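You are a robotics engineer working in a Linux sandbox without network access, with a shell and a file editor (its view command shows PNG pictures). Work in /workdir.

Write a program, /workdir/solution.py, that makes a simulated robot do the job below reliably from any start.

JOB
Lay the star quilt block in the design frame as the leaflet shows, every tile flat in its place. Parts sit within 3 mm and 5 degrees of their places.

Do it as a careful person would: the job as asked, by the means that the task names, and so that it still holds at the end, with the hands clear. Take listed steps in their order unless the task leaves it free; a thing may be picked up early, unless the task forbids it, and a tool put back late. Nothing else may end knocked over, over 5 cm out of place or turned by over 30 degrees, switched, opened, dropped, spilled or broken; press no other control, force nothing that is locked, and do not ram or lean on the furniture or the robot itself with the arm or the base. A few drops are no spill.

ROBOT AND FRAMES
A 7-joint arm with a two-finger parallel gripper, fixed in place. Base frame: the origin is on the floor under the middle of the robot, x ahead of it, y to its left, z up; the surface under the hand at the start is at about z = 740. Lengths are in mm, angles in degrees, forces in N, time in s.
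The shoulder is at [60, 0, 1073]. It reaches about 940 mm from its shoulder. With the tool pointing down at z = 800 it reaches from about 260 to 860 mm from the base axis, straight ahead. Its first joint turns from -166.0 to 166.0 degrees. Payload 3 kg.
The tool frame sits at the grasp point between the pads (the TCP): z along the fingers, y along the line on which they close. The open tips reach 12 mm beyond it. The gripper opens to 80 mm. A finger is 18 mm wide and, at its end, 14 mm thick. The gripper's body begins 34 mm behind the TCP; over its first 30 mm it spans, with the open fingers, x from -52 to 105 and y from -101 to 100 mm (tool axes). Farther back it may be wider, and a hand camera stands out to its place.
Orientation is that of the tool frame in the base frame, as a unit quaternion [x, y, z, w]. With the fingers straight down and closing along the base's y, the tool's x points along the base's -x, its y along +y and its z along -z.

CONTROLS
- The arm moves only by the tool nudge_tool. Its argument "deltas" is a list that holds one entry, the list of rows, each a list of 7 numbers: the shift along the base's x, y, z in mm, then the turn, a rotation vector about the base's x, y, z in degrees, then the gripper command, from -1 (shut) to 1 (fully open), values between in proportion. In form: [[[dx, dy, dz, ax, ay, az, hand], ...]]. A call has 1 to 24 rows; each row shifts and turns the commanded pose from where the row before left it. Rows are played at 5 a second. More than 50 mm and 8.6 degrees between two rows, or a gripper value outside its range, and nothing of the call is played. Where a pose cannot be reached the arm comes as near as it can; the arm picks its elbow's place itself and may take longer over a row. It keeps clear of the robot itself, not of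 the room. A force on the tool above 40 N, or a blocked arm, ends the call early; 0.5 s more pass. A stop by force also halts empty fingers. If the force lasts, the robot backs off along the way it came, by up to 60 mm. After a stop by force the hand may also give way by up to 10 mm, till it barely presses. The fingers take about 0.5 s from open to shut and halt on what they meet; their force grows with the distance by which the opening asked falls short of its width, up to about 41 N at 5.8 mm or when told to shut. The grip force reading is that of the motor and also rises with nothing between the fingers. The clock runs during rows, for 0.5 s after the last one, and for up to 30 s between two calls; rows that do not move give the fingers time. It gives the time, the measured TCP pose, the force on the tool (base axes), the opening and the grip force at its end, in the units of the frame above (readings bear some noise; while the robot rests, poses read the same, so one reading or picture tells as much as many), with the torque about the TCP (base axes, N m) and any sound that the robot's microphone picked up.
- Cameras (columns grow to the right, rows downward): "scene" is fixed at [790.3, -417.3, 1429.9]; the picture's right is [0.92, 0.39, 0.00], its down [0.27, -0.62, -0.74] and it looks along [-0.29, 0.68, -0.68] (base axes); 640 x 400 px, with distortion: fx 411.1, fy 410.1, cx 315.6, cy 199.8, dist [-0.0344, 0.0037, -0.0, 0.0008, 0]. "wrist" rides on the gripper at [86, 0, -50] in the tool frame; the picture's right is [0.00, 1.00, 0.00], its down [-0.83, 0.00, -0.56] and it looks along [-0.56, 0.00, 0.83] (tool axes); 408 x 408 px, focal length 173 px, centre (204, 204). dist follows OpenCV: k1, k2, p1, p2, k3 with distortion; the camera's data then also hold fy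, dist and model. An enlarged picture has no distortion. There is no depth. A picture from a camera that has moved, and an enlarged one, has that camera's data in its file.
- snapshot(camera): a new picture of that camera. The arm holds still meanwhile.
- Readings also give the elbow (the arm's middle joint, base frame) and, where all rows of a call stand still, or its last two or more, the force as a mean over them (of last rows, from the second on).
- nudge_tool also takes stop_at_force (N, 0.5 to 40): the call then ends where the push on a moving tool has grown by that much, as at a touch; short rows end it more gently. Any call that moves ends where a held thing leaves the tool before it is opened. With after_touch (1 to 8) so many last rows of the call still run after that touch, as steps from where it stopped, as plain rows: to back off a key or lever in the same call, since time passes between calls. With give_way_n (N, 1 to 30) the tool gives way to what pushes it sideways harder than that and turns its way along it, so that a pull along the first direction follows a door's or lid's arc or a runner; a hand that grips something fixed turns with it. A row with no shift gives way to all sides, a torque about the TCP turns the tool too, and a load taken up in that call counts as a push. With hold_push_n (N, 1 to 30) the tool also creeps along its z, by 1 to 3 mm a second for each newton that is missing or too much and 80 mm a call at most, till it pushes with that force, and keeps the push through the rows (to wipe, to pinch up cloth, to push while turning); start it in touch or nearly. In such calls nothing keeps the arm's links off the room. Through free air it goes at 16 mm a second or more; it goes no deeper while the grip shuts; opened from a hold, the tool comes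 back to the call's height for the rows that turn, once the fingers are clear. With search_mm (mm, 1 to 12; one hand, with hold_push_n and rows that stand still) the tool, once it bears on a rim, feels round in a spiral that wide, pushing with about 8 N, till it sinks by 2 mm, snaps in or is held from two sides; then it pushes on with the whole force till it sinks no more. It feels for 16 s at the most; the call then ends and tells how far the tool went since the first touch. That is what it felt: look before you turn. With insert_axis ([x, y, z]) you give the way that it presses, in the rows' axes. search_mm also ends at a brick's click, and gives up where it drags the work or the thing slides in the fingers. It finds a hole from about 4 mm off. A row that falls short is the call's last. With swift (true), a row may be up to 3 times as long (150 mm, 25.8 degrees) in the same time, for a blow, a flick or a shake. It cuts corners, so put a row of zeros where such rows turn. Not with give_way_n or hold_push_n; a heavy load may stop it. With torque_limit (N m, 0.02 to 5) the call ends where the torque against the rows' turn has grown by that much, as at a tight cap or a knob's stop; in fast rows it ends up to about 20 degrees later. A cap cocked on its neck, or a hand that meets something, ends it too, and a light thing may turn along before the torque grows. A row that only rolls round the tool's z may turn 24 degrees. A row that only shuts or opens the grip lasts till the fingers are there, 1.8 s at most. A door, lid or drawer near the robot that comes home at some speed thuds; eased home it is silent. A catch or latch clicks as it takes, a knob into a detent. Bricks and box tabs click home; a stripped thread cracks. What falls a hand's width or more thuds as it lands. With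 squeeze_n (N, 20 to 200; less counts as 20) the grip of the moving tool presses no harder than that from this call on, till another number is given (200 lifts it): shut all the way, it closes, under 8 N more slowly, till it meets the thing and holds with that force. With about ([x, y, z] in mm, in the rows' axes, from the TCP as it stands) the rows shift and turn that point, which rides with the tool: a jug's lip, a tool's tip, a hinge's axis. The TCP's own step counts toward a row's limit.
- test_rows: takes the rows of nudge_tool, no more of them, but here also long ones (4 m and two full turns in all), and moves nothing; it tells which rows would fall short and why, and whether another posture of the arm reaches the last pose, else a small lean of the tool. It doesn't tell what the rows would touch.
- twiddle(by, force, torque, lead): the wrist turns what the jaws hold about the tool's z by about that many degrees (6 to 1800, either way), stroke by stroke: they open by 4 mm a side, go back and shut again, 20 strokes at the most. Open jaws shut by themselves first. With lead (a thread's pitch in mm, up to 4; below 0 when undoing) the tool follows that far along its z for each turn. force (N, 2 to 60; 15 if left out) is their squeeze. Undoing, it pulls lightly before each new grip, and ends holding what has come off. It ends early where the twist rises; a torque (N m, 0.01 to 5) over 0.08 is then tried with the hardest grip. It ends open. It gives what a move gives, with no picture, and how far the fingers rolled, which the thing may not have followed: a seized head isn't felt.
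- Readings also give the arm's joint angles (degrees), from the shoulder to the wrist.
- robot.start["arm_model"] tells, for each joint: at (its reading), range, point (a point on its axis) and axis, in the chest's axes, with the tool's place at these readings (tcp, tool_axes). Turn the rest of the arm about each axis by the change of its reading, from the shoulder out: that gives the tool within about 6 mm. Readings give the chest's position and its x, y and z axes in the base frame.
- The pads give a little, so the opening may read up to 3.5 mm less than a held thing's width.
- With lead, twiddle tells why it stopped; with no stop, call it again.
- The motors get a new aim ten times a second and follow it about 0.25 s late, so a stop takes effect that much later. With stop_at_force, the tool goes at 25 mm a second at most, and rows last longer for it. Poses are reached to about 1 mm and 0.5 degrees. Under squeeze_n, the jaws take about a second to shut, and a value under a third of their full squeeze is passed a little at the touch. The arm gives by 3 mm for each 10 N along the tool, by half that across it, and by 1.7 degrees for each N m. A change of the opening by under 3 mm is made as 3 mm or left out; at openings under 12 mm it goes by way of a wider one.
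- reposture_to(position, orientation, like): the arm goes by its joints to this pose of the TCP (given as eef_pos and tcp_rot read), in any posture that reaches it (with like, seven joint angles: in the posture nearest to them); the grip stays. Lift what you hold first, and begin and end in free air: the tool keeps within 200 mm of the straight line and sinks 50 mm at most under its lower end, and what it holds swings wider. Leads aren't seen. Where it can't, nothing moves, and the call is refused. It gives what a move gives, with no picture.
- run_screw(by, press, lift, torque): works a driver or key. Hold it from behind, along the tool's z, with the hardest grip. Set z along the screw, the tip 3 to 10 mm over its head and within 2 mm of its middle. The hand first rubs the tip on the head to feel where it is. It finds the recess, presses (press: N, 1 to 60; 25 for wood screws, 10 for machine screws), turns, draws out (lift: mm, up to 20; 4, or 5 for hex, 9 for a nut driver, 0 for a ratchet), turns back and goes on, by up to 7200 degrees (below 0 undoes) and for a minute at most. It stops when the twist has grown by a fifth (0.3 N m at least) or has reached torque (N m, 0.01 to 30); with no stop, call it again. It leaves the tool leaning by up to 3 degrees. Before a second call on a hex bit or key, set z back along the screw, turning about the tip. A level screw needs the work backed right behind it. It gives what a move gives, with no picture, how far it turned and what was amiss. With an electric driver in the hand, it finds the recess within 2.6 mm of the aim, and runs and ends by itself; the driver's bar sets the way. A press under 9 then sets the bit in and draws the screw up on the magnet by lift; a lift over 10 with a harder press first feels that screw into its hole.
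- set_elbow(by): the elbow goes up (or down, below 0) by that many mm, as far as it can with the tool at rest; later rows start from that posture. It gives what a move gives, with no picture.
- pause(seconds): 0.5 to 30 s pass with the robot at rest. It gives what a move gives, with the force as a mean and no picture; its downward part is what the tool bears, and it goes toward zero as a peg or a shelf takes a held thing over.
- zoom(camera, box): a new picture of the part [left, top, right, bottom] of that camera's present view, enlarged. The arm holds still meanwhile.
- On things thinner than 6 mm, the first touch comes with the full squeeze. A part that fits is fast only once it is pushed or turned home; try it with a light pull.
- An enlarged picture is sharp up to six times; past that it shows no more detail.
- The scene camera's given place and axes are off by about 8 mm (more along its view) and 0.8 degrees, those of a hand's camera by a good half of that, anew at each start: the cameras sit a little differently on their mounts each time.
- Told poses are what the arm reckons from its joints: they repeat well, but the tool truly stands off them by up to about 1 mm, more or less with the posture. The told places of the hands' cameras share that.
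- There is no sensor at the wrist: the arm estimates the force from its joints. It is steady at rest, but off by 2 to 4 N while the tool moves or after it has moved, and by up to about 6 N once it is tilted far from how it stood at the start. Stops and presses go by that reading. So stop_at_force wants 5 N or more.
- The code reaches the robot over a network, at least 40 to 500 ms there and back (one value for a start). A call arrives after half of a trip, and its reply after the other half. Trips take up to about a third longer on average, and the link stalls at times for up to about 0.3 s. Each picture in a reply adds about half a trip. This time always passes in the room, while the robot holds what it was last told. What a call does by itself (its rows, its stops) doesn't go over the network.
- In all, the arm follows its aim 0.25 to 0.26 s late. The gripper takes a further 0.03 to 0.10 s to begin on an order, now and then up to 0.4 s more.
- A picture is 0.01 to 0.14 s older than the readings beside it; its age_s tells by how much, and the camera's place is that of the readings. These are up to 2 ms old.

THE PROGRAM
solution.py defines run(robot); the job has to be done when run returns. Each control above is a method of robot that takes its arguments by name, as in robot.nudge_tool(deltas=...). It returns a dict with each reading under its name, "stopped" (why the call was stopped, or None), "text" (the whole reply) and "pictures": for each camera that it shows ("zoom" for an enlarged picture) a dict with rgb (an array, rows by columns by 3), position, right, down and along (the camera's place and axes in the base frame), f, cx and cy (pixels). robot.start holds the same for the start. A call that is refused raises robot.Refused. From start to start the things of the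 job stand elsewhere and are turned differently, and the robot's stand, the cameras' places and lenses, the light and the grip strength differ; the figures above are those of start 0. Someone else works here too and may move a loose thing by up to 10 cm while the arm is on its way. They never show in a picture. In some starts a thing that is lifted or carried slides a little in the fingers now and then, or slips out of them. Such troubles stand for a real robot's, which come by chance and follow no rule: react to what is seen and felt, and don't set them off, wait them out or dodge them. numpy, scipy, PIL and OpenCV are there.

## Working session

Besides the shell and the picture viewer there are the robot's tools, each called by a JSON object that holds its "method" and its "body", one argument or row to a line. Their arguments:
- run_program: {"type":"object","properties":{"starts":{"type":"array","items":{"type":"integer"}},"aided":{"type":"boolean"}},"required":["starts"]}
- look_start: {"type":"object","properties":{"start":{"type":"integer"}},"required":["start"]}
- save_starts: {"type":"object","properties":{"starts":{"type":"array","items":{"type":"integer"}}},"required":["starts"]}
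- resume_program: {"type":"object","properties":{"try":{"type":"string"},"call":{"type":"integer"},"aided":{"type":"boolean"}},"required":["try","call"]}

Start 0 reads:
clock: 0.0
eef_pos: [390.0, 402.3, 989.3]
tcp_rot: [0.001, 1.0, 0.0, 0.0]
wrist_force: [0.0, 0.0, 0.0]
wrist_torque: [0.0, 0.0, 0.0]
grip_width: 80.1
finger_force: 0.0
joint angles: [50.5, 1.2, 0.2, 130.0, 0.0, 48.8, 50.7]
elbow: [116.9, 69.1, 1387.1]
chest position: [-0.1, -0.2, 1073.2]
chest axes: [[1.0, -0.0002, 0.0], [0.0002, 1.0, 0.0], [0.0, 0.0, 1.0]]
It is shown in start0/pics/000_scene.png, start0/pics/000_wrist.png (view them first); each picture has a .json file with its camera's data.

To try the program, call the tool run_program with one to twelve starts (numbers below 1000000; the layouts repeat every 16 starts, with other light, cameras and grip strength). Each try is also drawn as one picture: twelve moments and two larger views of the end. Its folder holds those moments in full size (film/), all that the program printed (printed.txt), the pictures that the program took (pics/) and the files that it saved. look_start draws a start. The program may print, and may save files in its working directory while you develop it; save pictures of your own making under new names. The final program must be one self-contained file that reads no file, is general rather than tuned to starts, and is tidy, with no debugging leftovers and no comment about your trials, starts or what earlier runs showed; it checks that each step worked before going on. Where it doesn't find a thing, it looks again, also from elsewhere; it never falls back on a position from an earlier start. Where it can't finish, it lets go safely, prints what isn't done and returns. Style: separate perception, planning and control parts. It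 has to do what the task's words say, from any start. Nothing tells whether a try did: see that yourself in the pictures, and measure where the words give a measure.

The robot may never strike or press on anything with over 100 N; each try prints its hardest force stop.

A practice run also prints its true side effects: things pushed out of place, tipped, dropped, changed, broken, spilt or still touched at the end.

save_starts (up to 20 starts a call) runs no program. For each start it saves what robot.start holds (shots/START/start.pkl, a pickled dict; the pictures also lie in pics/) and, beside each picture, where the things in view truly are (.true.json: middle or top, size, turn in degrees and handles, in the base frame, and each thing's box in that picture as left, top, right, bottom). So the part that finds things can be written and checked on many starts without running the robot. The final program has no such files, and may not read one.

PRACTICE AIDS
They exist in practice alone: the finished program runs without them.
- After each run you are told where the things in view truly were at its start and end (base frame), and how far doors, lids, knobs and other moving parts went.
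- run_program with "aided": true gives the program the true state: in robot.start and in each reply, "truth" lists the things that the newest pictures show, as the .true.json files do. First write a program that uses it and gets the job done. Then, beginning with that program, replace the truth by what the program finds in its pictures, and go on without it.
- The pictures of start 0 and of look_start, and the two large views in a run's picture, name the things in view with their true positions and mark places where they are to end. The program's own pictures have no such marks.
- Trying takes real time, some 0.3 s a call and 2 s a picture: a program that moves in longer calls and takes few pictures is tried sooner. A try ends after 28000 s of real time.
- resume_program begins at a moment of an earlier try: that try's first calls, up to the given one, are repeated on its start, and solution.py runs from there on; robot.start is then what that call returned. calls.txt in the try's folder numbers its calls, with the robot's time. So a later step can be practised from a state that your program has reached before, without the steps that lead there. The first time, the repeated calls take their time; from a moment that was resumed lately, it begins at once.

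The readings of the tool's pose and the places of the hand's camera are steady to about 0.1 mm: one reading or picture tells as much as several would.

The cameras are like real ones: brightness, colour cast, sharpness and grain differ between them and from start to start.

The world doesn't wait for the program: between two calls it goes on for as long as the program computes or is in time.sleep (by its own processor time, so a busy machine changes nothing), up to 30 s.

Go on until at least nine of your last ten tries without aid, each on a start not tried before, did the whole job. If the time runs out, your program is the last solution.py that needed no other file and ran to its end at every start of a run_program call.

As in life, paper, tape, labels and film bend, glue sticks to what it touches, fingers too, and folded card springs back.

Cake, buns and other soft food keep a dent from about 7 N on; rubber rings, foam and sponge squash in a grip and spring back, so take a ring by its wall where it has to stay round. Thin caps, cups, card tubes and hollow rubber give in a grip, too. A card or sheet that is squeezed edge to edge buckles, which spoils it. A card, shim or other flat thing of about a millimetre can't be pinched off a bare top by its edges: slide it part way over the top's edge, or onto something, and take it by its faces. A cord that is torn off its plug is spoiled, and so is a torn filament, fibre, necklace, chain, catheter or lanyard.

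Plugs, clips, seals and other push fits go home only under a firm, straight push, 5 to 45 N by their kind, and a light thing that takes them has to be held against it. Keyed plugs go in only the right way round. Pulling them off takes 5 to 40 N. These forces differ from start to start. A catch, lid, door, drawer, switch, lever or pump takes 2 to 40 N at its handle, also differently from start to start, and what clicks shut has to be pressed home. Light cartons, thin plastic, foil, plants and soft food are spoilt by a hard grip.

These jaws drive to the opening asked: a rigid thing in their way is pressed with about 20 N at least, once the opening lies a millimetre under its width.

```bash
cd /workdir; ls -laR . | head -50; cat start0/pics/*.json; nproc; python3 -V
```

```text
.:
total 16
drwxr-xr-x  4 agent agent 4096 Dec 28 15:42 .
drwxr-xr-x 22 root  root  4096 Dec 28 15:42 ..
drwxr-xr-x  2 agent agent 4096 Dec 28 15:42 pics
drwxr-xr-x  3 agent agent 4096 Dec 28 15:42 start0

./pics:
total 8
drwxr-xr-x 2 agent agent 4096 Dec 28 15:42 .
drwxr-xr-x 4 agent agent 4096 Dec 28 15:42 ..

./start0:
total 12
drwxr-xr-x 3 agent agent 4096 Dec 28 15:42 .
drwxr-xr-x 4 agent agent 4096 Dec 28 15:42 ..
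drwxr-xr-x 2 agent agent 4096 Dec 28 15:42 pics

./start0/pics:
total 648
drwxr-xr-x 2 agent agent   4096 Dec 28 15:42 .
drwxr-xr-x 3 agent agent   4096 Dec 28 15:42 ..
-rw-r--r-- 1 agent agent    271 Jan  1  1970 000_scene.json
-rw-r--r-- 1 agent agent 371073 Jan  1  1970 000_scene.png
-rw-r--r-- 1 agent agent    192 Jan  1  1970 000_wrist.json
-rw-r--r-- 1 agent agent 273252 Jan  1  1970 000_wrist.png
{"position": [790.3, -417.3, 1429.9], "right": [0.9196, 0.3929, 0.0], "down": [0.2656, -0.6216, -0.737], "along": [-0.2896, 0.6777, -0.6759], "f": 411.1, "cx": 315.6, "cy": 199.8, "fy": 410.1, "dist": [-0.0344, 0.0037, -0.0, 0.0008, 0], "model": "radial", "age_s": 0.031}{"position": [303.9, 401.9, 1040.3], "right": [0.0034, 1.0, -0.001], "down": [0.827, -0.0022, 0.5622], "along": [0.5622, -0.0027, -0.827], "f": 173.3, "cx": 204.0, "cy": 204.0, "age_s": 0.035}2
Python 3.13.15
```

View /workdir/start0/pics/000_scene.png

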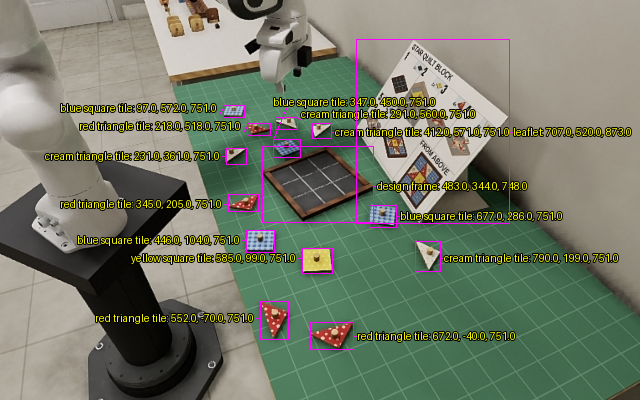

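View /workdir/start0/pics/000_wrist.png

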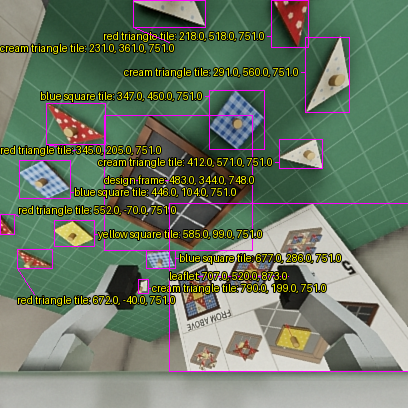

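{"method": "save_starts", "body": {
  "starts": [0,1,2,3,4,5,6,7,8,9,10,11,12,13,14,15]
}}

```text
shots/0: start.pkl, pics/000_scene.true.json, pics/000_wrist.true.json
shots/1: start.pkl, pics/000_scene.true.json, pics/000_wrist.true.json
shots/2: start.pkl, pics/000_scene.true.json, pics/000_wrist.true.json
shots/3: start.pkl, pics/000_scene.true.json, pics/000_wrist.true.json
shots/4: start.pkl, pics/000_scene.true.json, pics/000_wrist.true.json
shots/5: start.pkl, pics/000_scene.true.json, pics/000_wrist.true.json
shots/6: start.pkl, pics/000_scene.true.json, pics/000_wrist.true.json
shots/7: start.pkl, pics/000_scene.true.json, pics/000_wrist.true.json
shots/8: start.pkl, pics/000_scene.true.json, pics/000_wrist.true.json
shots/9: start.pkl, pics/000_scene.true.json, pics/000_wrist.true.json
shots/10: start.pkl, pics/000_scene.true.json, pics/000_wrist.true.json
shots/11: start.pkl, pics/000_scene.true.json, pics/000_wrist.true.json
shots/12: start.pkl, pics/000_scene.true.json, pics/000_wrist.true.json
shots/13: start.pkl, pics/000_scene.true.json, pics/000_wrist.true.json
shots/14: start.pkl, pics/000_scene.true.json, pics/000_wrist.true.json
shots/15: start.pkl, pics/000_scene.true.json, pics/000_wrist.true.json
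```

```bash
cd /workdir; ls -R shots | head -30; cat shots/0/pics/*scene.true.json; python3 -c "
import pickle
d=pickle.load(open('shots/0/start.pkl','rb'))
for k,v in d.items():
    if k!='pictures': print(k,v)
for k,v in d['pictures'].items(): print(k,{a:(b if a!='rgb' else b.shape) for a,b in v.items()})
"
```

```text
shots:
0
1
10
11
12
13
14
15
2
3
4
5
6
7
8
9

shots/0:
pics
start.pkl

shots/0/pics:
000_scene.json
000_scene.png
000_scene.true.json
000_wrist.json
000_wrist.png
000_wrist.true.json

{"time_s": 0.0, "things": [{"name": "design frame", "centre": [483.0, 344.0, 748.0], "size": [210.0, 210.0, 16.0], "yaw": -35.0, "tilt": 0, "foot_top_z": [740.0, 756.0], "box": [262, 146, 373, 222]}, {"name": "yellow square tile", "centre": [585.0, 99.0, 751.0], "size": [59.0, 59.0, 23.0], "yaw": -154.0, "tilt": 0, "foot_top_z": [740.0, 763.0], "box": [302, 248, 332, 273]}, {"name": "red triangle tile", "centre": [345.0, 205.0, 751.0], "size": [59.0, 59.0, 23.0], "yaw": 100.0, "tilt": 0, "foot_top_z": [740.0, 763.0], "box": [228, 194, 258, 211]}, {"name": "red triangle tile", "centre": [672.0, -40.0, 751.0], "size": [59.0, 59.0, 23.0], "yaw": 84.0, "tilt": 0, "foot_top_z": [740.0, 763.0], "box": [310, 322, 353, 349]}, {"name": "red triangle tile", "centre": [218.0, 518.0, 751.0], "size": [59.0, 59.0, 23.0], "yaw": 45.0, "tilt": 0, "foot_top_z": [740.0, 763.0], "box": [247, 123, 270, 135]}, {"name": "red triangle tile", "centre": [552.0, -70.0, 751.0], "size": [59.0, 59.0, 23.0], "yaw": 179.0, "tilt": 0, "foot_top_z": [740.0, 763.0], "box": [260, 301, 288, 339]}, {"name": "cream triangle tile", "centre": [790.0, 199.0, 751.0], "size": [59.0, 59.0, 23.0], "yaw": 167.0, "tilt": 0, "foot_top_z": [740.0, 763.0], "box": [415, 241, 440, 271]}, {"name": "cream triangle tile", "centre":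 [412.0, 571.0, 751.0], "size": [59.0, 59.0, 23.0], "yaw": -59.0, "tilt": 0, "foot_top_z": [740.0, 763.0], "box": [312, 123, 331, 138]}, {"name": "cream triangle tile", "centre": [231.0, 361.0, 751.0], "size": [59.0, 59.0, 23.0], "yaw": -58.0, "tilt": 0, "foot_top_z": [740.0, 763.0], "box": [226, 148, 246, 164]}, {"name": "cream triangle tile", "centre": [291.0, 560.0, 751.0], "size": [59.0, 59.0, 23.0], "yaw": -145.0, "tilt": 0, "foot_top_z": [740.0, 763.0], "box": [275, 117, 297, 129]}, {"name": "blue square tile", "centre": [347.0, 450.0, 751.0], "size": [59.0, 59.0, 23.0], "yaw": 143.0, "tilt": 0, "foot_top_z": [740.0, 763.0], "box": [273, 139, 300, 157]}, {"name": "blue square tile", "centre": [677.0, 286.0, 751.0], "size": [59.0, 59.0, 23.0], "yaw": -80.0, "tilt": 0, "foot_top_z": [740.0, 763.0], "box": [369, 205, 396, 227]}, {"name": "blue square tile", "centre": [97.0, 572.0, 751.0], "size": [59.0, 59.0, 23.0], "yaw": 111.0, "tilt": 0, "foot_top_z": [740.0, 763.0], "box": [223, 105, 244, 117]}, {"name": "blue square tile", "centre": [446.0, 104.0, 751.0], "size": [59.0, 59.0, 23.0], "yaw": 22.0, "tilt": 0, "foot_top_z": [740.0, 763.0], "box": [246, 230, 274, 252]}, {"name": "leaflet", "centre": [707.0, 520.0, 873.0], "size": [420.0, 193.0, 265.0], "yaw": -51.0, "tilt": 0, "foot_top_z": [740.0, 1005.0], "box": [356, 39, 509, 223]}]}stopped None
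text clock: 0.0
eef_pos: [390.0, 402.3, 989.3]
tcp_rot: [0.001, 1.0, 0.0, 0.0]
wrist_force: [0.0, 0.0, 0.0]
wrist_torque: [0.0, 0.0, 0.0]
grip_width: 80.1
finger_force: 0.0
joint angles: [50.5, 1.2, 0.2, 130.0, 0.0, 48.8, 50.7]
elbow: [116.9, 69.1, 1387.1]
chest position: [-0.1, -0.2, 1073.2]
chest axes: [[1.0, -0.0002, 0.0], [0.0002, 1.0, 0.0], [0.0, 0.0, 1.0]]
clock 0.0
eef_pos [390.0, 402.3, 989.3]
tcp_rot [0.001, 1.0, 0.0, 0.0]
wrist_force [0.0, 0.0, 0.0]
wrist_torque [0.0, 0.0, 0.0]
grip_width 80.1
finger_force 0.0
joint angles [50.5, 1.2, 0.2, 130.0, 0.0, 48.8, 50.7]
elbow [116.9, 69.1, 1387.1]
chest position [-0.1, -0.2, 1073.2]
chest axes [[1.0, -0.0002, 0.0], [0.0002, 1.0, 0.0], [0.0, 0.0, 1.0]]
arm_model {'at': [50.47, 1.2, 0.18, 130.01, 0.04, 48.8, 50.74], 'range': [[-164.0, 164.0], [-99.0, 99.0], [-164.0, 164.0], [6.0, 174.0], [-164.0, 164.0], [-33.0, 179.0], [-209.0, 119.0]], 'point': [[60.0, 0.0, 0.0], [60.0, 0.0, 0.0], [64.2, 5.1, 315.9], [116.5, 68.9, 314.2], [334.1, 334.3, 123.3], [334.1, 334.3, 123.3], [389.9, 402.3, 16.3]], 'axis': [[0.0, 0.0, 1.0], [-0.7712, 0.6365, 0.0], [0.0133, 0.0161, 0.9998], [-0.7733, 0.6341, 0.0001], [0.477, 0.5818, -0.6588], [-0.773, 0.6344, 0.0006], [-0.0005, 0.0003, -1.0]], 'slides': [False, False, False, False, False, False, False], 'tcp': [389.9, 402.4, -83.7], 'tool_axes': [[-1.0, 0.002, 0.0005], [0.002, 1.0, 0.0003], [-0.0005, 0.0003, -1.0]]}
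scene {'position': array([ 790.3, -417.3, 1429.9]), 'right': array([0.9196, 0.3929, 0.    ]), 'down': array([ 0.2656, -0.6216, -0.737 ]), 'along': array([-0.2896,  0.6777, -0.6759]), 'f': 411.1, 'cx': 315.6, 'cy': 199.8, 'fy': 410.1, 'dist': array([-0.0344,  0.0037, -0.    ,  0.0008,  0.    ]), 'model': 'radial', 'age_s': 0.031, 'rgb': (400, 640, 3)}
wrist {'position': array([ 303.9,  401.9, 1040.3]), 'right': array([ 0.0034,  1.    , -0.001 ]), 'down': array([ 0.827 , -0.0022,  0.5622]), 'along': array([ 0.5622, -0.0027, -0.827 ]), 'f': 173.3, 'cx': 204.0, 'cy': 204.0, 'age_s': 0.035, 'rgb': (408, 408, 3)}
```

```bash
cd /workdir; python3 -c "
from PIL import Image
import numpy as np
for k in range(2):
    W=Image.new('RGB',(1280,1600))
    for i in range(8):
        W.paste(Image.open(f'shots/{k*8+i}/pics/000_scene.png'),((i%2)*640,(i//2)*400))
    W.save(f'/tmp/sc{k}.png')
W=Image.new('RGB',(1632,1632))
for i in range(16):
    W.paste(Image.open(f'shots/{i}/pics/000_wrist.png'),((i%4)*408,(i//4)*408))
W.save('/tmp/wr.png')
"
```

```text
(no output)
```

View /tmp/sc0.png

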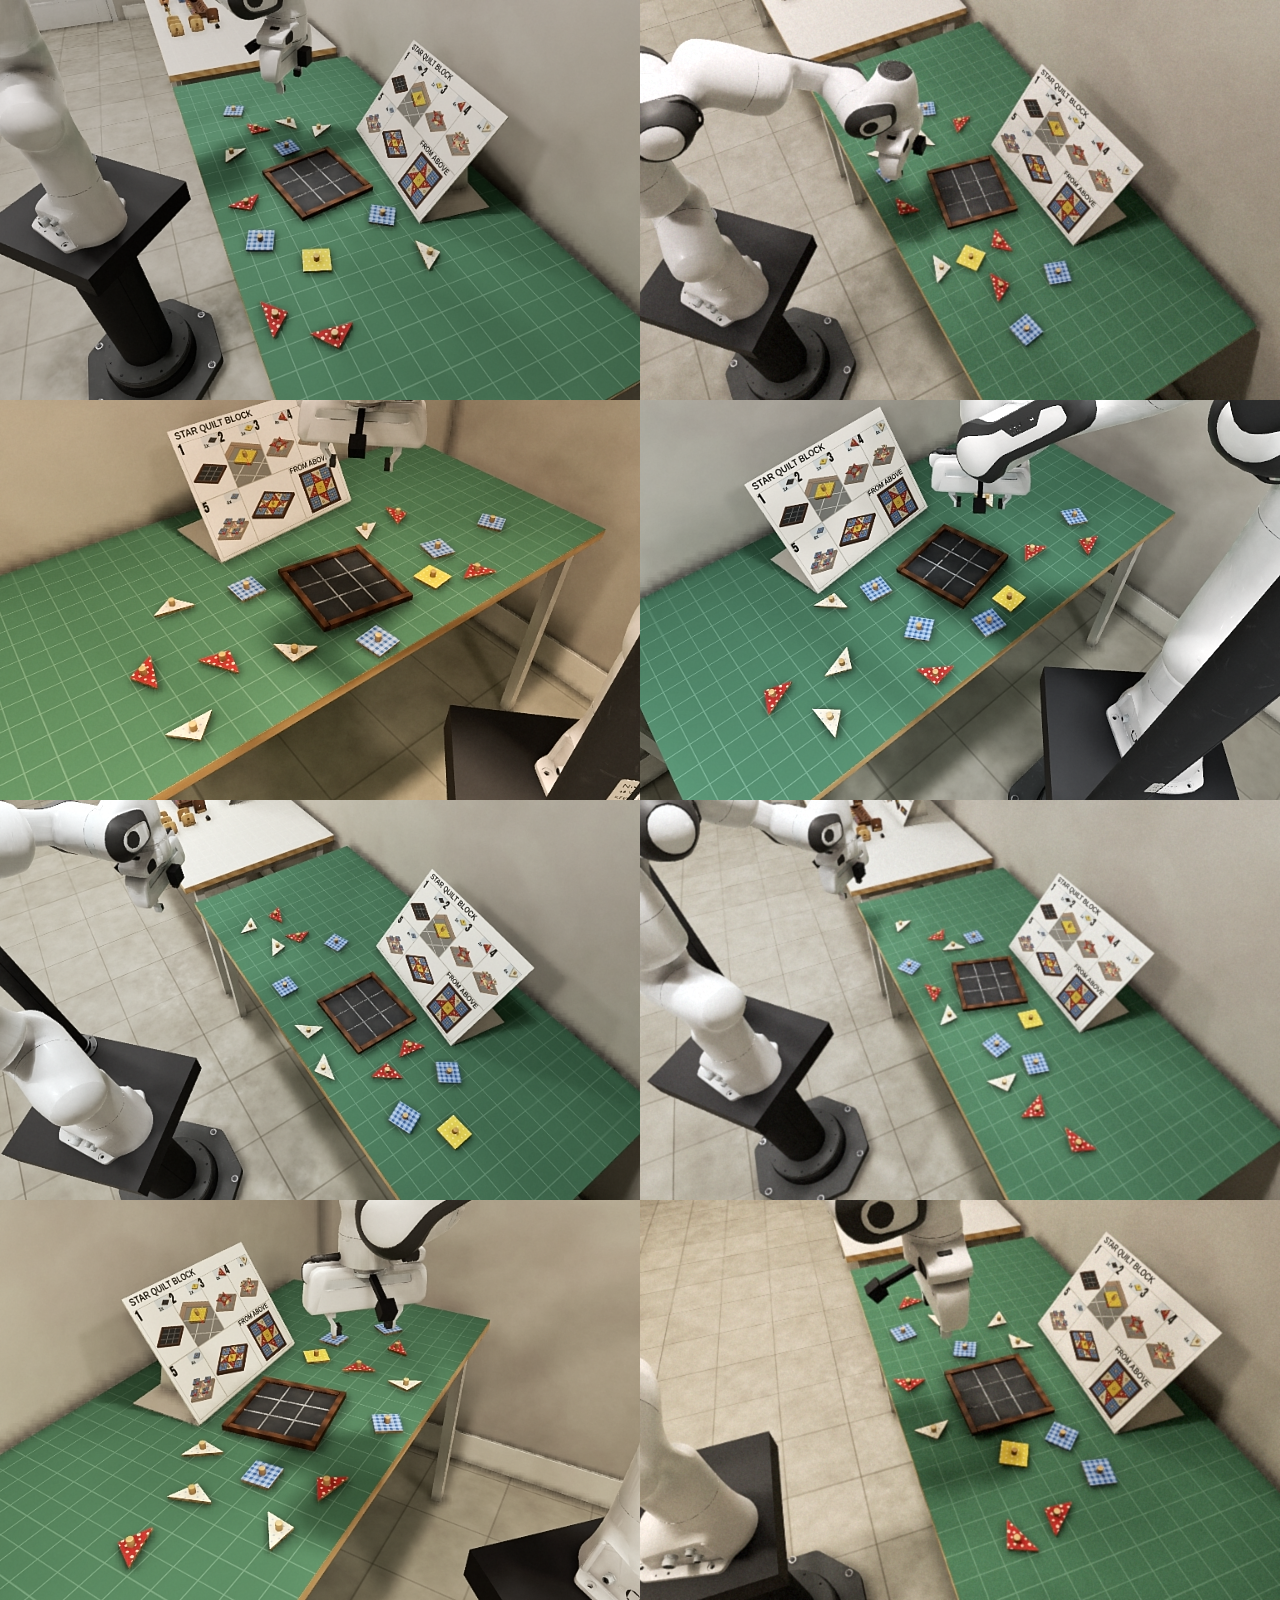

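View /tmp/sc1.png

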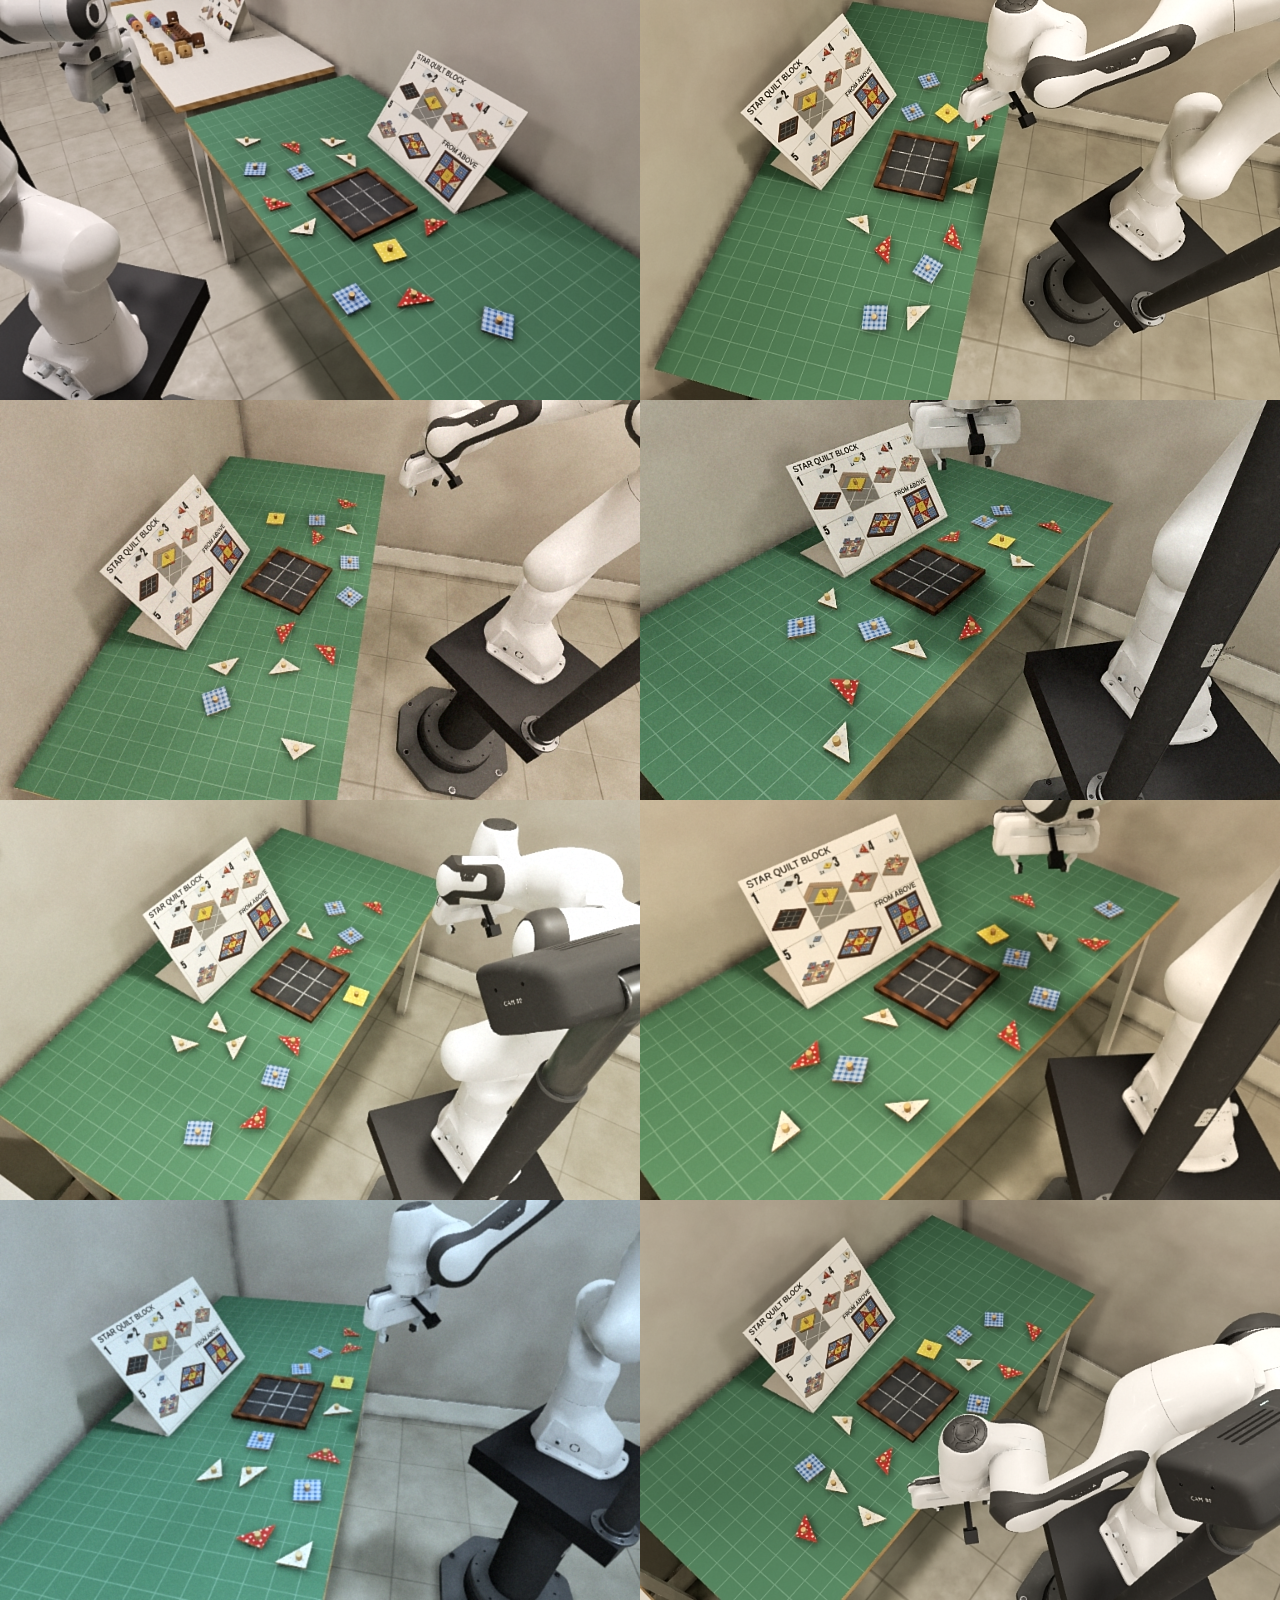

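View /tmp/wr.png

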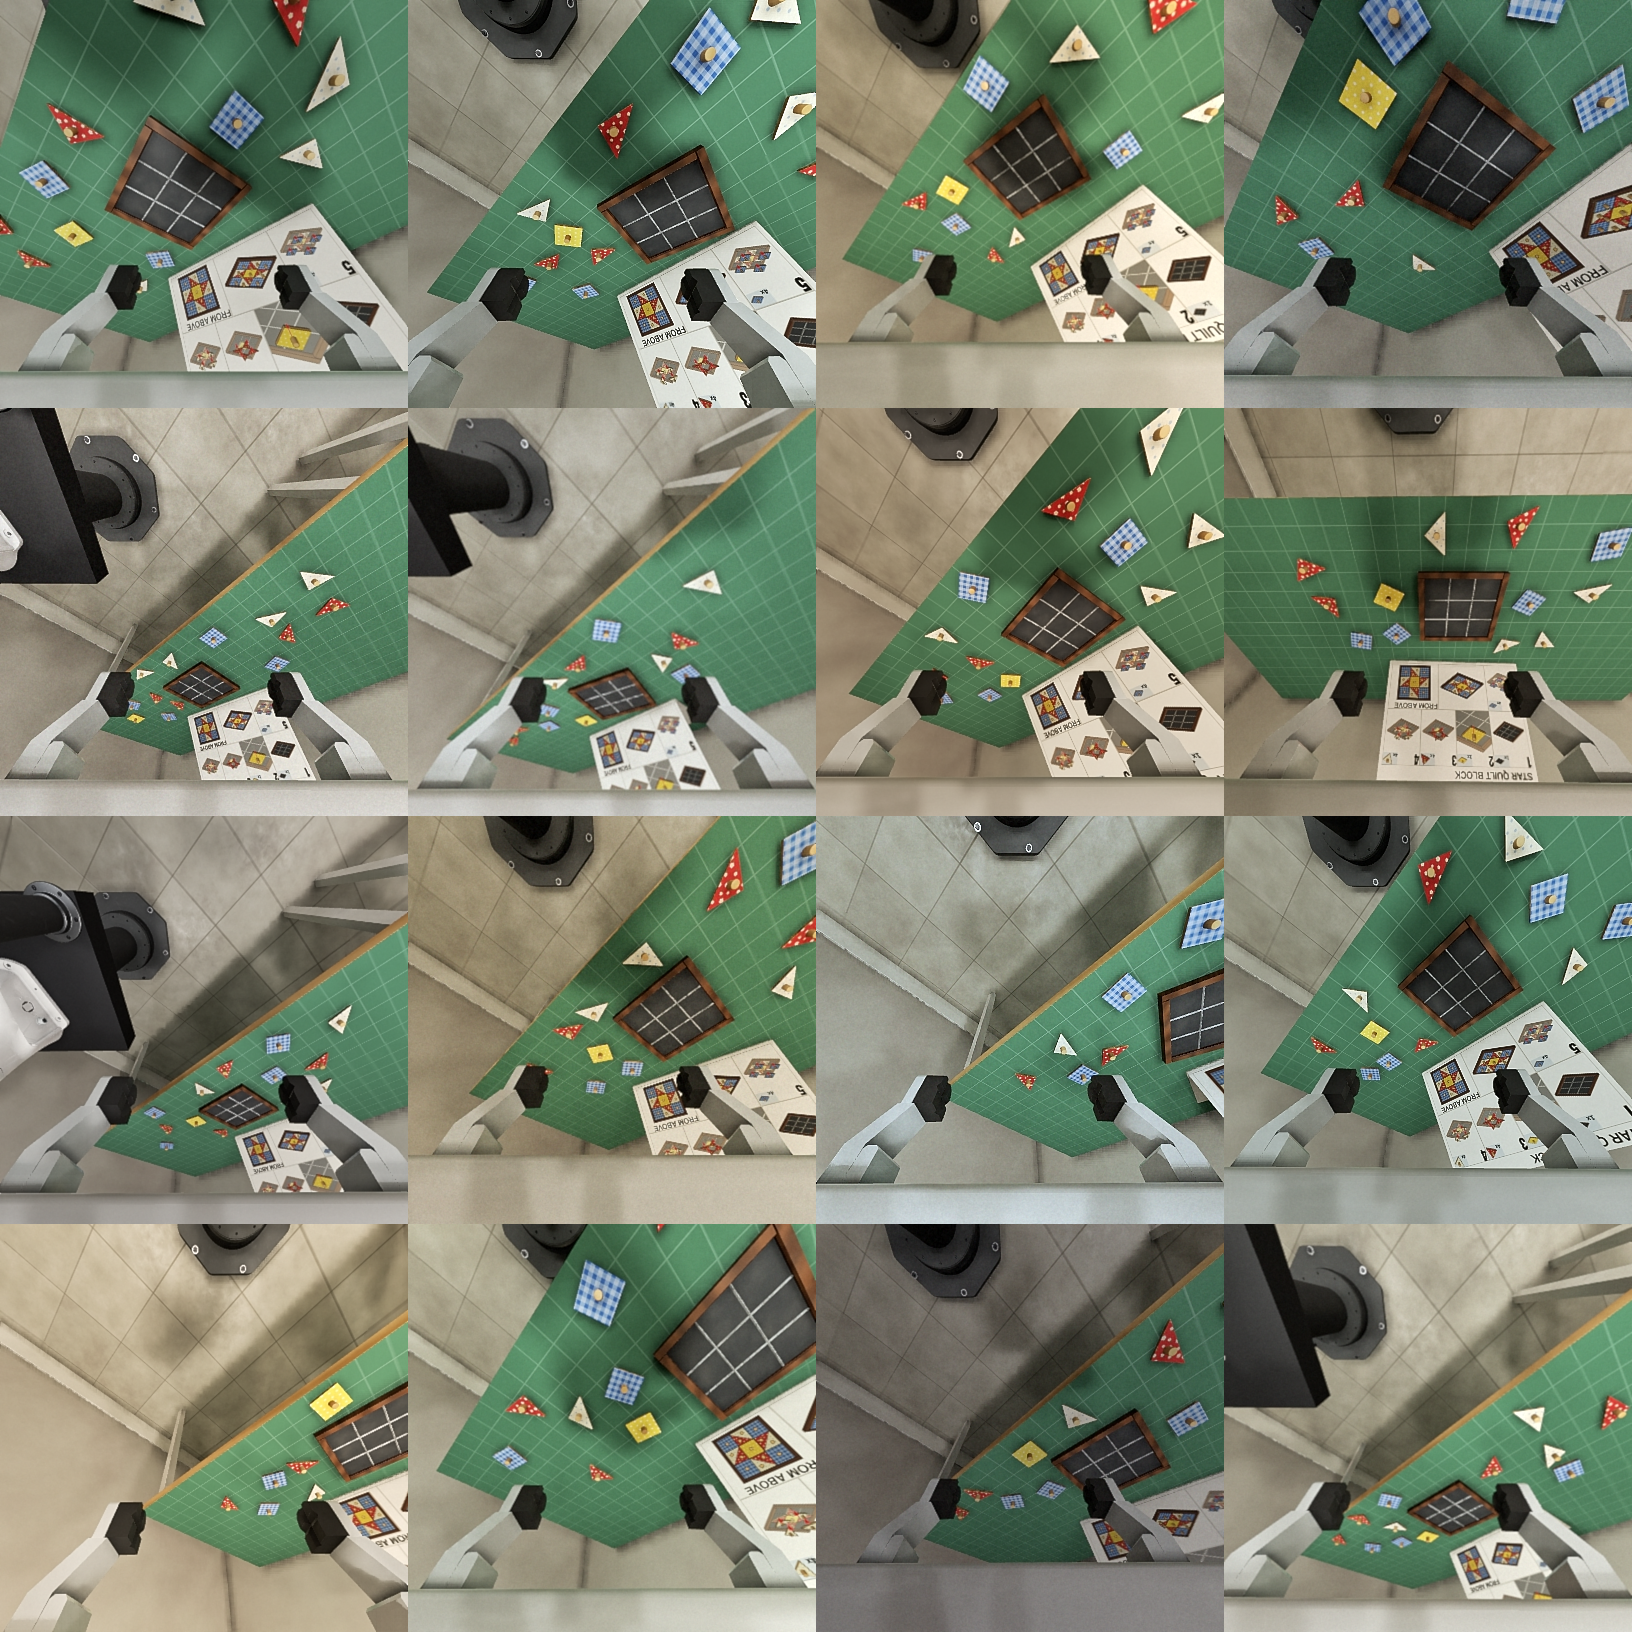

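```bash
cd /workdir; python3 -c "
import pickle,json,numpy as np
for s in range(16):
    d=pickle.load(open(f'shots/{s}/start.pkl','rb'))
    t=json.load(open(f'shots/{s}/pics/000_scene.true.json'))['things']
    print('==',s,d['eef_pos'],d['tcp_rot'],d['joint angles'],d['chest position'],d['pictures']['scene']['position'],d['pictures']['scene']['f'],d['pictures']['wrist']['f'],d['pictures']['wrist']['cx'],d['pictures']['wrist']['cy'],d['pictures']['wrist']['position']-np.array(d['eef_pos']))
    tl=[x for x in t if 'tile' in x['name']]
    r=[np.hypot(*x['centre'][:2]) for x in tl]
    print('   n',len(tl),'r',int(min(r)),int(max(r)),'ang',[int(np.degrees(np.arctan2(x['centre'][1],x['centre'][0]))) for x in tl], set(tuple(x['size']) for x in tl), set(tuple(x['foot_top_z']) for x in tl))
    for x in t:
        if 'tile' not in x['name']: print('   ',x['name'],x['centre'],x['size'],x['yaw'])
"
cat > solution.py <<'E'
import numpy as np
from PIL import Image
def run(robot):
    tr=robot.start['truth']
    print(tr)
    tt = tr if isinstance(tr,list) else tr['scene']
    print(type(tr))
E

```

```text
== 0 [390.0, 402.3, 989.3] [0.001, 1.0, 0.0, 0.0] [50.5, 1.2, 0.2, 130.0, 0.0, 48.8, 50.7] [-0.1, -0.2, 1073.2] [ 790.3 -417.3 1429.9] 411.1 173.3 204.0 204.0 [-86.1  -0.4  51. ]
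   n 13 r 401 814 ang [9, 30, -3, 67, -7, 14, 54, 57, 62, 52, 22, 80, 13] {(59.0, 59.0, 23.0)} {(740.0, 763.0)}
    design frame [483.0, 344.0, 748.0] [210.0, 210.0, 16.0] -35.0
    leaflet [707.0, 520.0, 873.0] [420.0, 193.0, 265.0] -51.0
== 1 [403.0, 363.2, 988.4] [0.0, 1.0, 0.0, 0.0] [45.6, -2.0, 1.1, 134.1, 0.0, 47.9, 46.6] [-0.0, -0.1, 1073.2] [ 738.7 -371.8 1965.7] 512.3 173.3 204.0 204.0 [-85.5  -0.2  51.1]
   n 12 r 543 885 ang [24, 45, 27, 58, 16, 21, 67, 61, 67, 19, 58, 8] {(59.0, 59.0, 23.0)} {(740.0, 763.0)}
    design frame [546.0, 484.0, 748.0] [210.0, 210.0, 16.0] -56.0
== 2 [383.1, 404.2, 1063.9] [0.0, 1.0, 0.0, 0.0] [51.3, -4.7, 0.0, 125.2, 0.0, 59.5, 51.3] [0.0, 0.1, 1073.0] [-409.9  358.  1437.8] 516.4 173.3 204.0 204.0 [-85.5  -0.4  51.2]
   n 13 r 453 825 ang [24, 73, 23, 78, 14, 29, 67, 62, 84, 56, 19, 49, 6] {(59.0, 59.0, 23.0)} {(740.0, 763.0)}
    design frame [452.0, 427.0, 748.0] [210.0, 210.0, 16.0] -53.0
== 3 [413.2, 377.5, 987.3] [0.0, 1.0, 0.0, 0.0] [46.4, 0.9, 0.6, 130.8, 0.0, 48.4, 46.9] [0.0, -0.0, 1073.2] [-341.9  381.1 1608.7] 445.9 173.3 204.0 204.0 [-86.3  -0.5  51.1]
   n 13 r 435 805 ang [39, 72, 23, 86, 6, 27, 68, 78, 90, 60, 51, 64, 8] {(59.0, 59.0, 23.0)} {(740.0, 763.0)}
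    design frame [453.0, 437.0, 748.0] [210.0, 210.0, 16.0] -122.0
    leaflet [559.0, 726.0, 873.0] [420.0, 193.0, 265.0] -34.0
== 4 [66.4, 474.0, 1078.0] [0.0, 1.0, 0.0, 0.0] [60.9, -14.4, 26.8, 131.8, 7.4, 61.3, 83.5] [-0.1, -0.1, 1073.0] [ 580.2 -193.7 1688.8] 387.8 173.3 204.0 204.0 [-87.2   0.1  51.1]
   n 13 r 582 893 ang [10, 66, 21, 73, 25, 26, 40, 68, 79, 57, 20, 56, 13] {(59.0, 59.0, 23.0)} {(740.0, 763.0)}
    design frame [594.0, 468.0, 748.0] [210.0, 210.0, 16.0] -135.0
== 5 [120.8, 528.9, 1010.3] [0.0, 1.0, 0.0, 0.0] [83.2, 1.4, 0.3, 126.3, 0.0, 52.3, 83.5] [0.1, -0.0, 1073.0] [ 735.8 -295.3 1637.5] 363.2 173.3 204.0 204.0 [-85.4  -0.8  51.1]
   n 13 r 587 932 ang [30, 46, 11, 65, 6, 16, 57, 36, 75, 58, 19, 60, 24] {(59.0, 59.0, 23.0)} {(740.0, 763.0)}
    design frame [572.0, 533.0, 748.0] [210.0, 210.0, 16.0] 30.0
== 6 [435.6, 313.9, 1025.6] [0.0, 1.0, 0.0, 0.0] [39.9, -6.8, 0.0, 133.6, 0.0, 53.2, 39.9] [0.1, 0.1, 1073.1] [-298.3  586.1 1396.2] 510.8 173.3 204.0 204.0 [-87.    0.8  51.1]
   n 13 r 522 947 ang [19, 47, 3, 67, 15, 10, 49, 58, 61, 50, 13, 23, 2] {(59.0, 59.0, 23.0)} {(740.0, 763.0)}
    design frame [613.0, 418.0, 748.0] [210.0, 210.0, 16.0] -35.0
== 7 [545.2, 72.5, 1082.2] [0.0, 1.0, 0.0, 0.0] [8.4, -10.2, 0.1, 128.5, 0.0, 61.7, 8.5] [-0.2, -0.1, 1073.1] [ 390.5 -470.4 1506.5] 409.1 173.3 204.0 204.0 [-86.   -0.4  51.1]
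   n 13 r 536 918 ang [-3, 26, -16, 43, -18, 10, 19, 27, 35, 25, -9, 39, -2] {(59.0, 59.0, 23.0)} {(740.0, 763.0)}
    design frame [711.0, 146.0, 748.0] [210.0, 210.0, 16.0] -90.0
== 8 [-96.5, 430.3, 1046.9] [0.0, 1.0, 0.0, 0.0] [80.1, -15.6, 28.8, 137.4, 9.0, 56.7, 103.1] [-0.0, -0.2, 1073.1] [ 526.7 -309.6 1494.8] 426.0 173.3 204.0 204.0 [-85.6   0.   50.9]
   n 13 r 538 893 ang [35, 64, 36, 74, 22, 52, 62, 68, 85, 67, 26, 77, 17] {(59.0, 59.0, 23.0)} {(740.0, 763.0)}
    design frame [458.0, 552.0, 748.0] [210.0, 210.0, 16.0] -44.0
== 9 [377.2, 306.2, 1045.5] [0.001, 1.0, 0.0, -0.001] [43.9, -16.6, 0.1, 140.6, 0.1, 56.1, 44.0] [0.1, -0.1, 1073.0] [ -54.9  715.3 1716.6] 384.7 173.3 204.0 204.0 [-86.4   0.8  51.4]
   n 13 r 541 846 ang [22, 61, 19, 63, 6, 27, 58, 42, 79, 68, 17, 76, 27] {(59.0, 59.0, 23.0)} {(740.0, 763.0)}
    design frame [527.0, 456.0, 748.0] [210.0, 210.0, 16.0] -45.0
== 10 [484.4, 11.2, 1001.0] [0.0, 1.0, 0.0, -0.001] [1.2, -15.7, 0.3, 146.9, 0.1, 48.8, 1.4] [-0.0, 0.0, 1072.9] [-119.   806.9 1625.1] 372.1 173.3 204.0 204.0 [-85.6  -0.9  51.3]
   n 13 r 522 928 ang [19, 51, 19, 58, 1, 10, 62, 59, 78, 35, 12, 66, 21] {(59.0, 59.0, 23.0)} {(740.0, 763.0)}
    design frame [593.0, 422.0, 748.0] [210.0, 210.0, 16.0] -63.0
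== 11 [371.8, 312.1, 1080.2] [0.0, 1.0, 0.0, 0.0] [43.2, -18.8, 1.7, 137.4, 0.6, 61.4, 44.5] [0.1, 0.0, 1073.0] [-441.2  469.9 1405.4] 429.2 173.3 204.0 204.0 [-87.2   0.1  51.2]
   n 13 r 419 787 ang [15, 52, 25, 79, 0, 14, 56, 89, 66, 61, 14, 65, 8] {(59.0, 59.0, 23.0)} {(740.0, 763.0)}
    design frame [456.0, 389.0, 748.0] [210.0, 210.0, 16.0] -46.0
== 12 [443.0, -115.1, 1025.9] [0.0, 1.0, 0.0, 0.0] [-9.9, -22.7, -6.7, 149.3, -3.3, 53.3, -14.1] [0.1, 0.1, 1073.0] [-364.8  505.  1899.9] 516.4 173.3 204.0 204.0 [-86.6  -0.8  51.3]
   n 13 r 521 899 ang [14, 42, 10, 65, -2, 13, 44, 48, 51, 71, 5, 52, 5] {(59.0, 59.0, 23.0)} {(740.0, 763.0)}
    design frame [604.0, 275.0, 748.0] [210.0, 210.0, 16.0] -48.0
== 13 [436.5, 212.4, 1018.9] [0.001, 1.0, 0.0, 0.0] [28.3, -16.1, 1.2, 144.4, 0.4, 51.6, 29.2] [-0.0, 0.1, 1072.9] [-440.4  443.5 1535.4] 488.7 173.3 204.0 204.0 [-86.7   0.4  51.1]
   n 13 r 352 738 ang [26, 50, 14, 74, 3, 16, 63, 81, 87, 30, 26, 75, -4] {(59.0, 59.0, 23.0)} {(740.0, 763.0)}
    design frame [398.0, 432.0, 748.0] [210.0, 210.0, 16.0] -39.0
== 14 [376.9, 305.4, 993.5] [0.0, 1.0, 0.0, 0.0] [43.2, -12.3, 0.8, 144.8, 0.2, 47.5, 43.8] [0.0, -0.1, 1073.0] [-245.3  945.  1444.8] 413.0 173.3 204.0 204.0 [-86.7   0.8  51. ]
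   n 13 r 620 917 ang [30, 59, 14, 73, 7, 43, 60, 62, 78, 54, 20, 67, 29] {(59.0, 59.0, 23.0)} {(740.0, 763.0)}
    design frame [593.0, 527.0, 748.0] [210.0, 210.0, 16.0] -48.0
== 15 [79.0, 438.8, 1007.7] [0.0, 1.0, 0.0, 0.0] [68.2, -14.6, 19.1, 143.9, 6.2, 50.1, 82.8] [-0.1, -0.1, 1073.0] [-305.   512.3 1978. ] 516.4 173.3 204.0 204.0 [-85.8   0.7  50.8]
   n 13 r 575 874 ang [32, 61, 20, 78, 9, 27, 57, 68, 73, 34, 25, 67, 16] {(59.0, 59.0, 23.0)} {(740.0, 763.0)}
    design frame [522.0, 527.0, 748.0] [210.0, 210.0, 16.0] -46.0
```

{"method": "run_program", "body": {
  "starts": [0],
  "aided": true
}}

```text
start 0: the program ran to its end; ended at 0 s after 0 calls; force stops 0; side effects: none; picture: runs/002_start0/film.png
truly, at the start (base frame, mm): design frame middle [483.0, 344.0, 748.0], turned -35.0 degrees; yellow square tile middle [585.0, 99.0, 751.0], turned -154.0 degrees; red triangle tile middle [345.0, 205.0, 751.0], turned 100.0 degrees; red triangle tile middle [672.0, -40.0, 751.0], turned 84.0 degrees; red triangle tile middle [218.0, 518.0, 751.0], turned 45.0 degrees; red triangle tile middle [552.0, -70.0, 751.0], turned 179.0 degrees; cream triangle tile middle [790.0, 199.0, 751.0], turned 167.0 degrees; cream triangle tile middle [412.0, 571.0, 751.0], turned -59.0 degrees; cream triangle tile middle [231.0, 361.0, 751.0], turned -58.0 degrees; cream triangle tile middle [291.0, 560.0, 751.0], turned -145.0 degrees; blue square tile middle [347.0, 450.0, 751.0], turned 143.0 degrees; blue square tile middle [677.0, 286.0, 751.0], turned -80.0 degrees; blue square tile middle [97.0, 572.0, 751.0], turned 111.0 degrees; blue square tile middle [446.0, 104.0, 751.0], turned 22.0 degrees; leaflet middle [707.0, 520.0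, 873.0], turned -51.0 degrees
truly, at the end (base frame, mm): design frame middle [483.0, 344.0, 748.0], turned -35.0 degrees; yellow square tile middle [585.0, 99.0, 751.0], turned -154.0 degrees; red triangle tile middle [345.0, 205.0, 751.0], turned 100.0 degrees; red triangle tile middle [672.0, -40.0, 751.0], turned 84.0 degrees; red triangle tile middle [218.0, 518.0, 751.0], turned 45.0 degrees; red triangle tile middle [552.0, -70.0, 751.0], turned 179.0 degrees; cream triangle tile middle [790.0, 199.0, 751.0], turned 167.0 degrees; cream triangle tile middle [412.0, 571.0, 751.0], turned -59.0 degrees; cream triangle tile middle [231.0, 361.0, 751.0], turned -58.0 degrees; cream triangle tile middle [291.0, 560.0, 751.0], turned -145.0 degrees; blue square tile middle [347.0, 450.0, 751.0], turned 143.0 degrees; blue square tile middle [677.0, 286.0, 751.0], turned -80.0 degrees; blue square tile middle [97.0, 572.0, 751.0], turned 111.0 degrees; blue square tile middle [446.0, 104.0, 751.0], turned 22.0 degrees; leaflet middle [707.0, 520.0, 873.0], turned -51.0 degrees
[{'name': 'design frame', 'centre': [483.0, 344.0, 748.0], 'size': [210.0, 210.0, 16.0], 'yaw': -35.0, 'tilt': 0, 'foot_top_z': [740.0, 756.0]}, {'name': 'yellow square tile', 'centre': [585.0, 99.0, 751.0], 'size': [59.0, 59.0, 23.0], 'yaw': -154.0, 'tilt': 0, 'foot_top_z': [740.0, 763.0]}, {'name': 'red triangle tile', 'centre': [345.0, 205.0, 751.0], 'size': [59.0, 59.0, 23.0], 'yaw': 100.0, 'tilt': 0, 'foot_top_z': [740.0, 763.0]}, {'name': 'red triangle tile', 'centre': [672.0, -40.0, 751.0], 'size': [59.0, 59.0, 23.0], 'yaw': 84.0, 'tilt': 0, 'foot_top_z': [740.0, 763.0]}, {'name': 'red triangle tile', 'centre': [218.0, 518.0, 751.0], 'size': [59.0, 59.0, 23.0], 'yaw': 45.0, 'tilt':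 0, 'foot_top_z': [740.0, 763.0]}, {'name': 'red triangle tile', 'centre': [552.0, -70.0, 751.0], 'size': [59.0, 59.0, 23.0], 'yaw': 179.0, 'tilt': 0, 'foot_top_z': [740.0, 763.0]}, {'name': 'cream triangle tile', 'centre': [790.0, 199.0, 751.0], 'size': [59.0, 59.0, 23.0], 'yaw': 167.0, 'tilt': 0, 'foot_top_z': [740.0, 763.0]}, {'name': 'cream triangle tile', 'centre': [412.0, 571.0, 751.0], 'size': [59.0, 59.0, 23.0], 'yaw': -59.0, 'tilt': 0, 'foot_top_z': [740.0, 763.0]}, {'name': 'cream triangle tile', 'centre': [231.0, 361.0, 751.0], 'size': [59.0, 59.0, 23.0], 'yaw': -58.0, 'tilt': 0, 'foot_top_z': [740.0, 763.0]}, {'name': 'cream triangle tile', 'centre': [291.0, 560.0, 751.0], 'size': [59.0, 59.0, 23.0], 'yaw': -145.0, 'tilt': 0, 'foot_top_z': [740.0, 763.0]}, {'name': 'blue square tile', 'centre': [347.0, 450.0, 751.0], 'size': [59.0, 59.0, 23.0], 'yaw': 143.0, 'tilt': 0, 'foot_top_z': [740.0, 763.0]}, {'name': 'blue square tile', 'centre': [677.0, 286.0, 751.0], 'size': [59.0, 59.0, 23.0], 'yaw': -80.0, 'tilt': 0, 'foot_top_z': [740.0, 763.0]}, {'name': 'blue square tile', 'centre': [97.0, 572.0, 751.0], 'size': [59.0, 59.0, 23.0], 'yaw': 111.0, 'tilt': 0, 'foot_top_z': [740.0, 763.0]}, {'name': 'blue square tile', 'centre': [446.0, 104.0, 751.0], 'size': [59.0, 59.0, 23.0], 'yaw': 22.0, 'tilt': 0, 'foot_top_z': [740.0, 763.0]}, {'name': 'leaflet', 'centre': [707.0, 520.0, 873.0], 'size': [420.0, 193.0, 265.0], 'yaw': -51.0, 'tilt': 0, 'foot_top_z': [740.0, 1005.0]}]
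<class 'list'>
```

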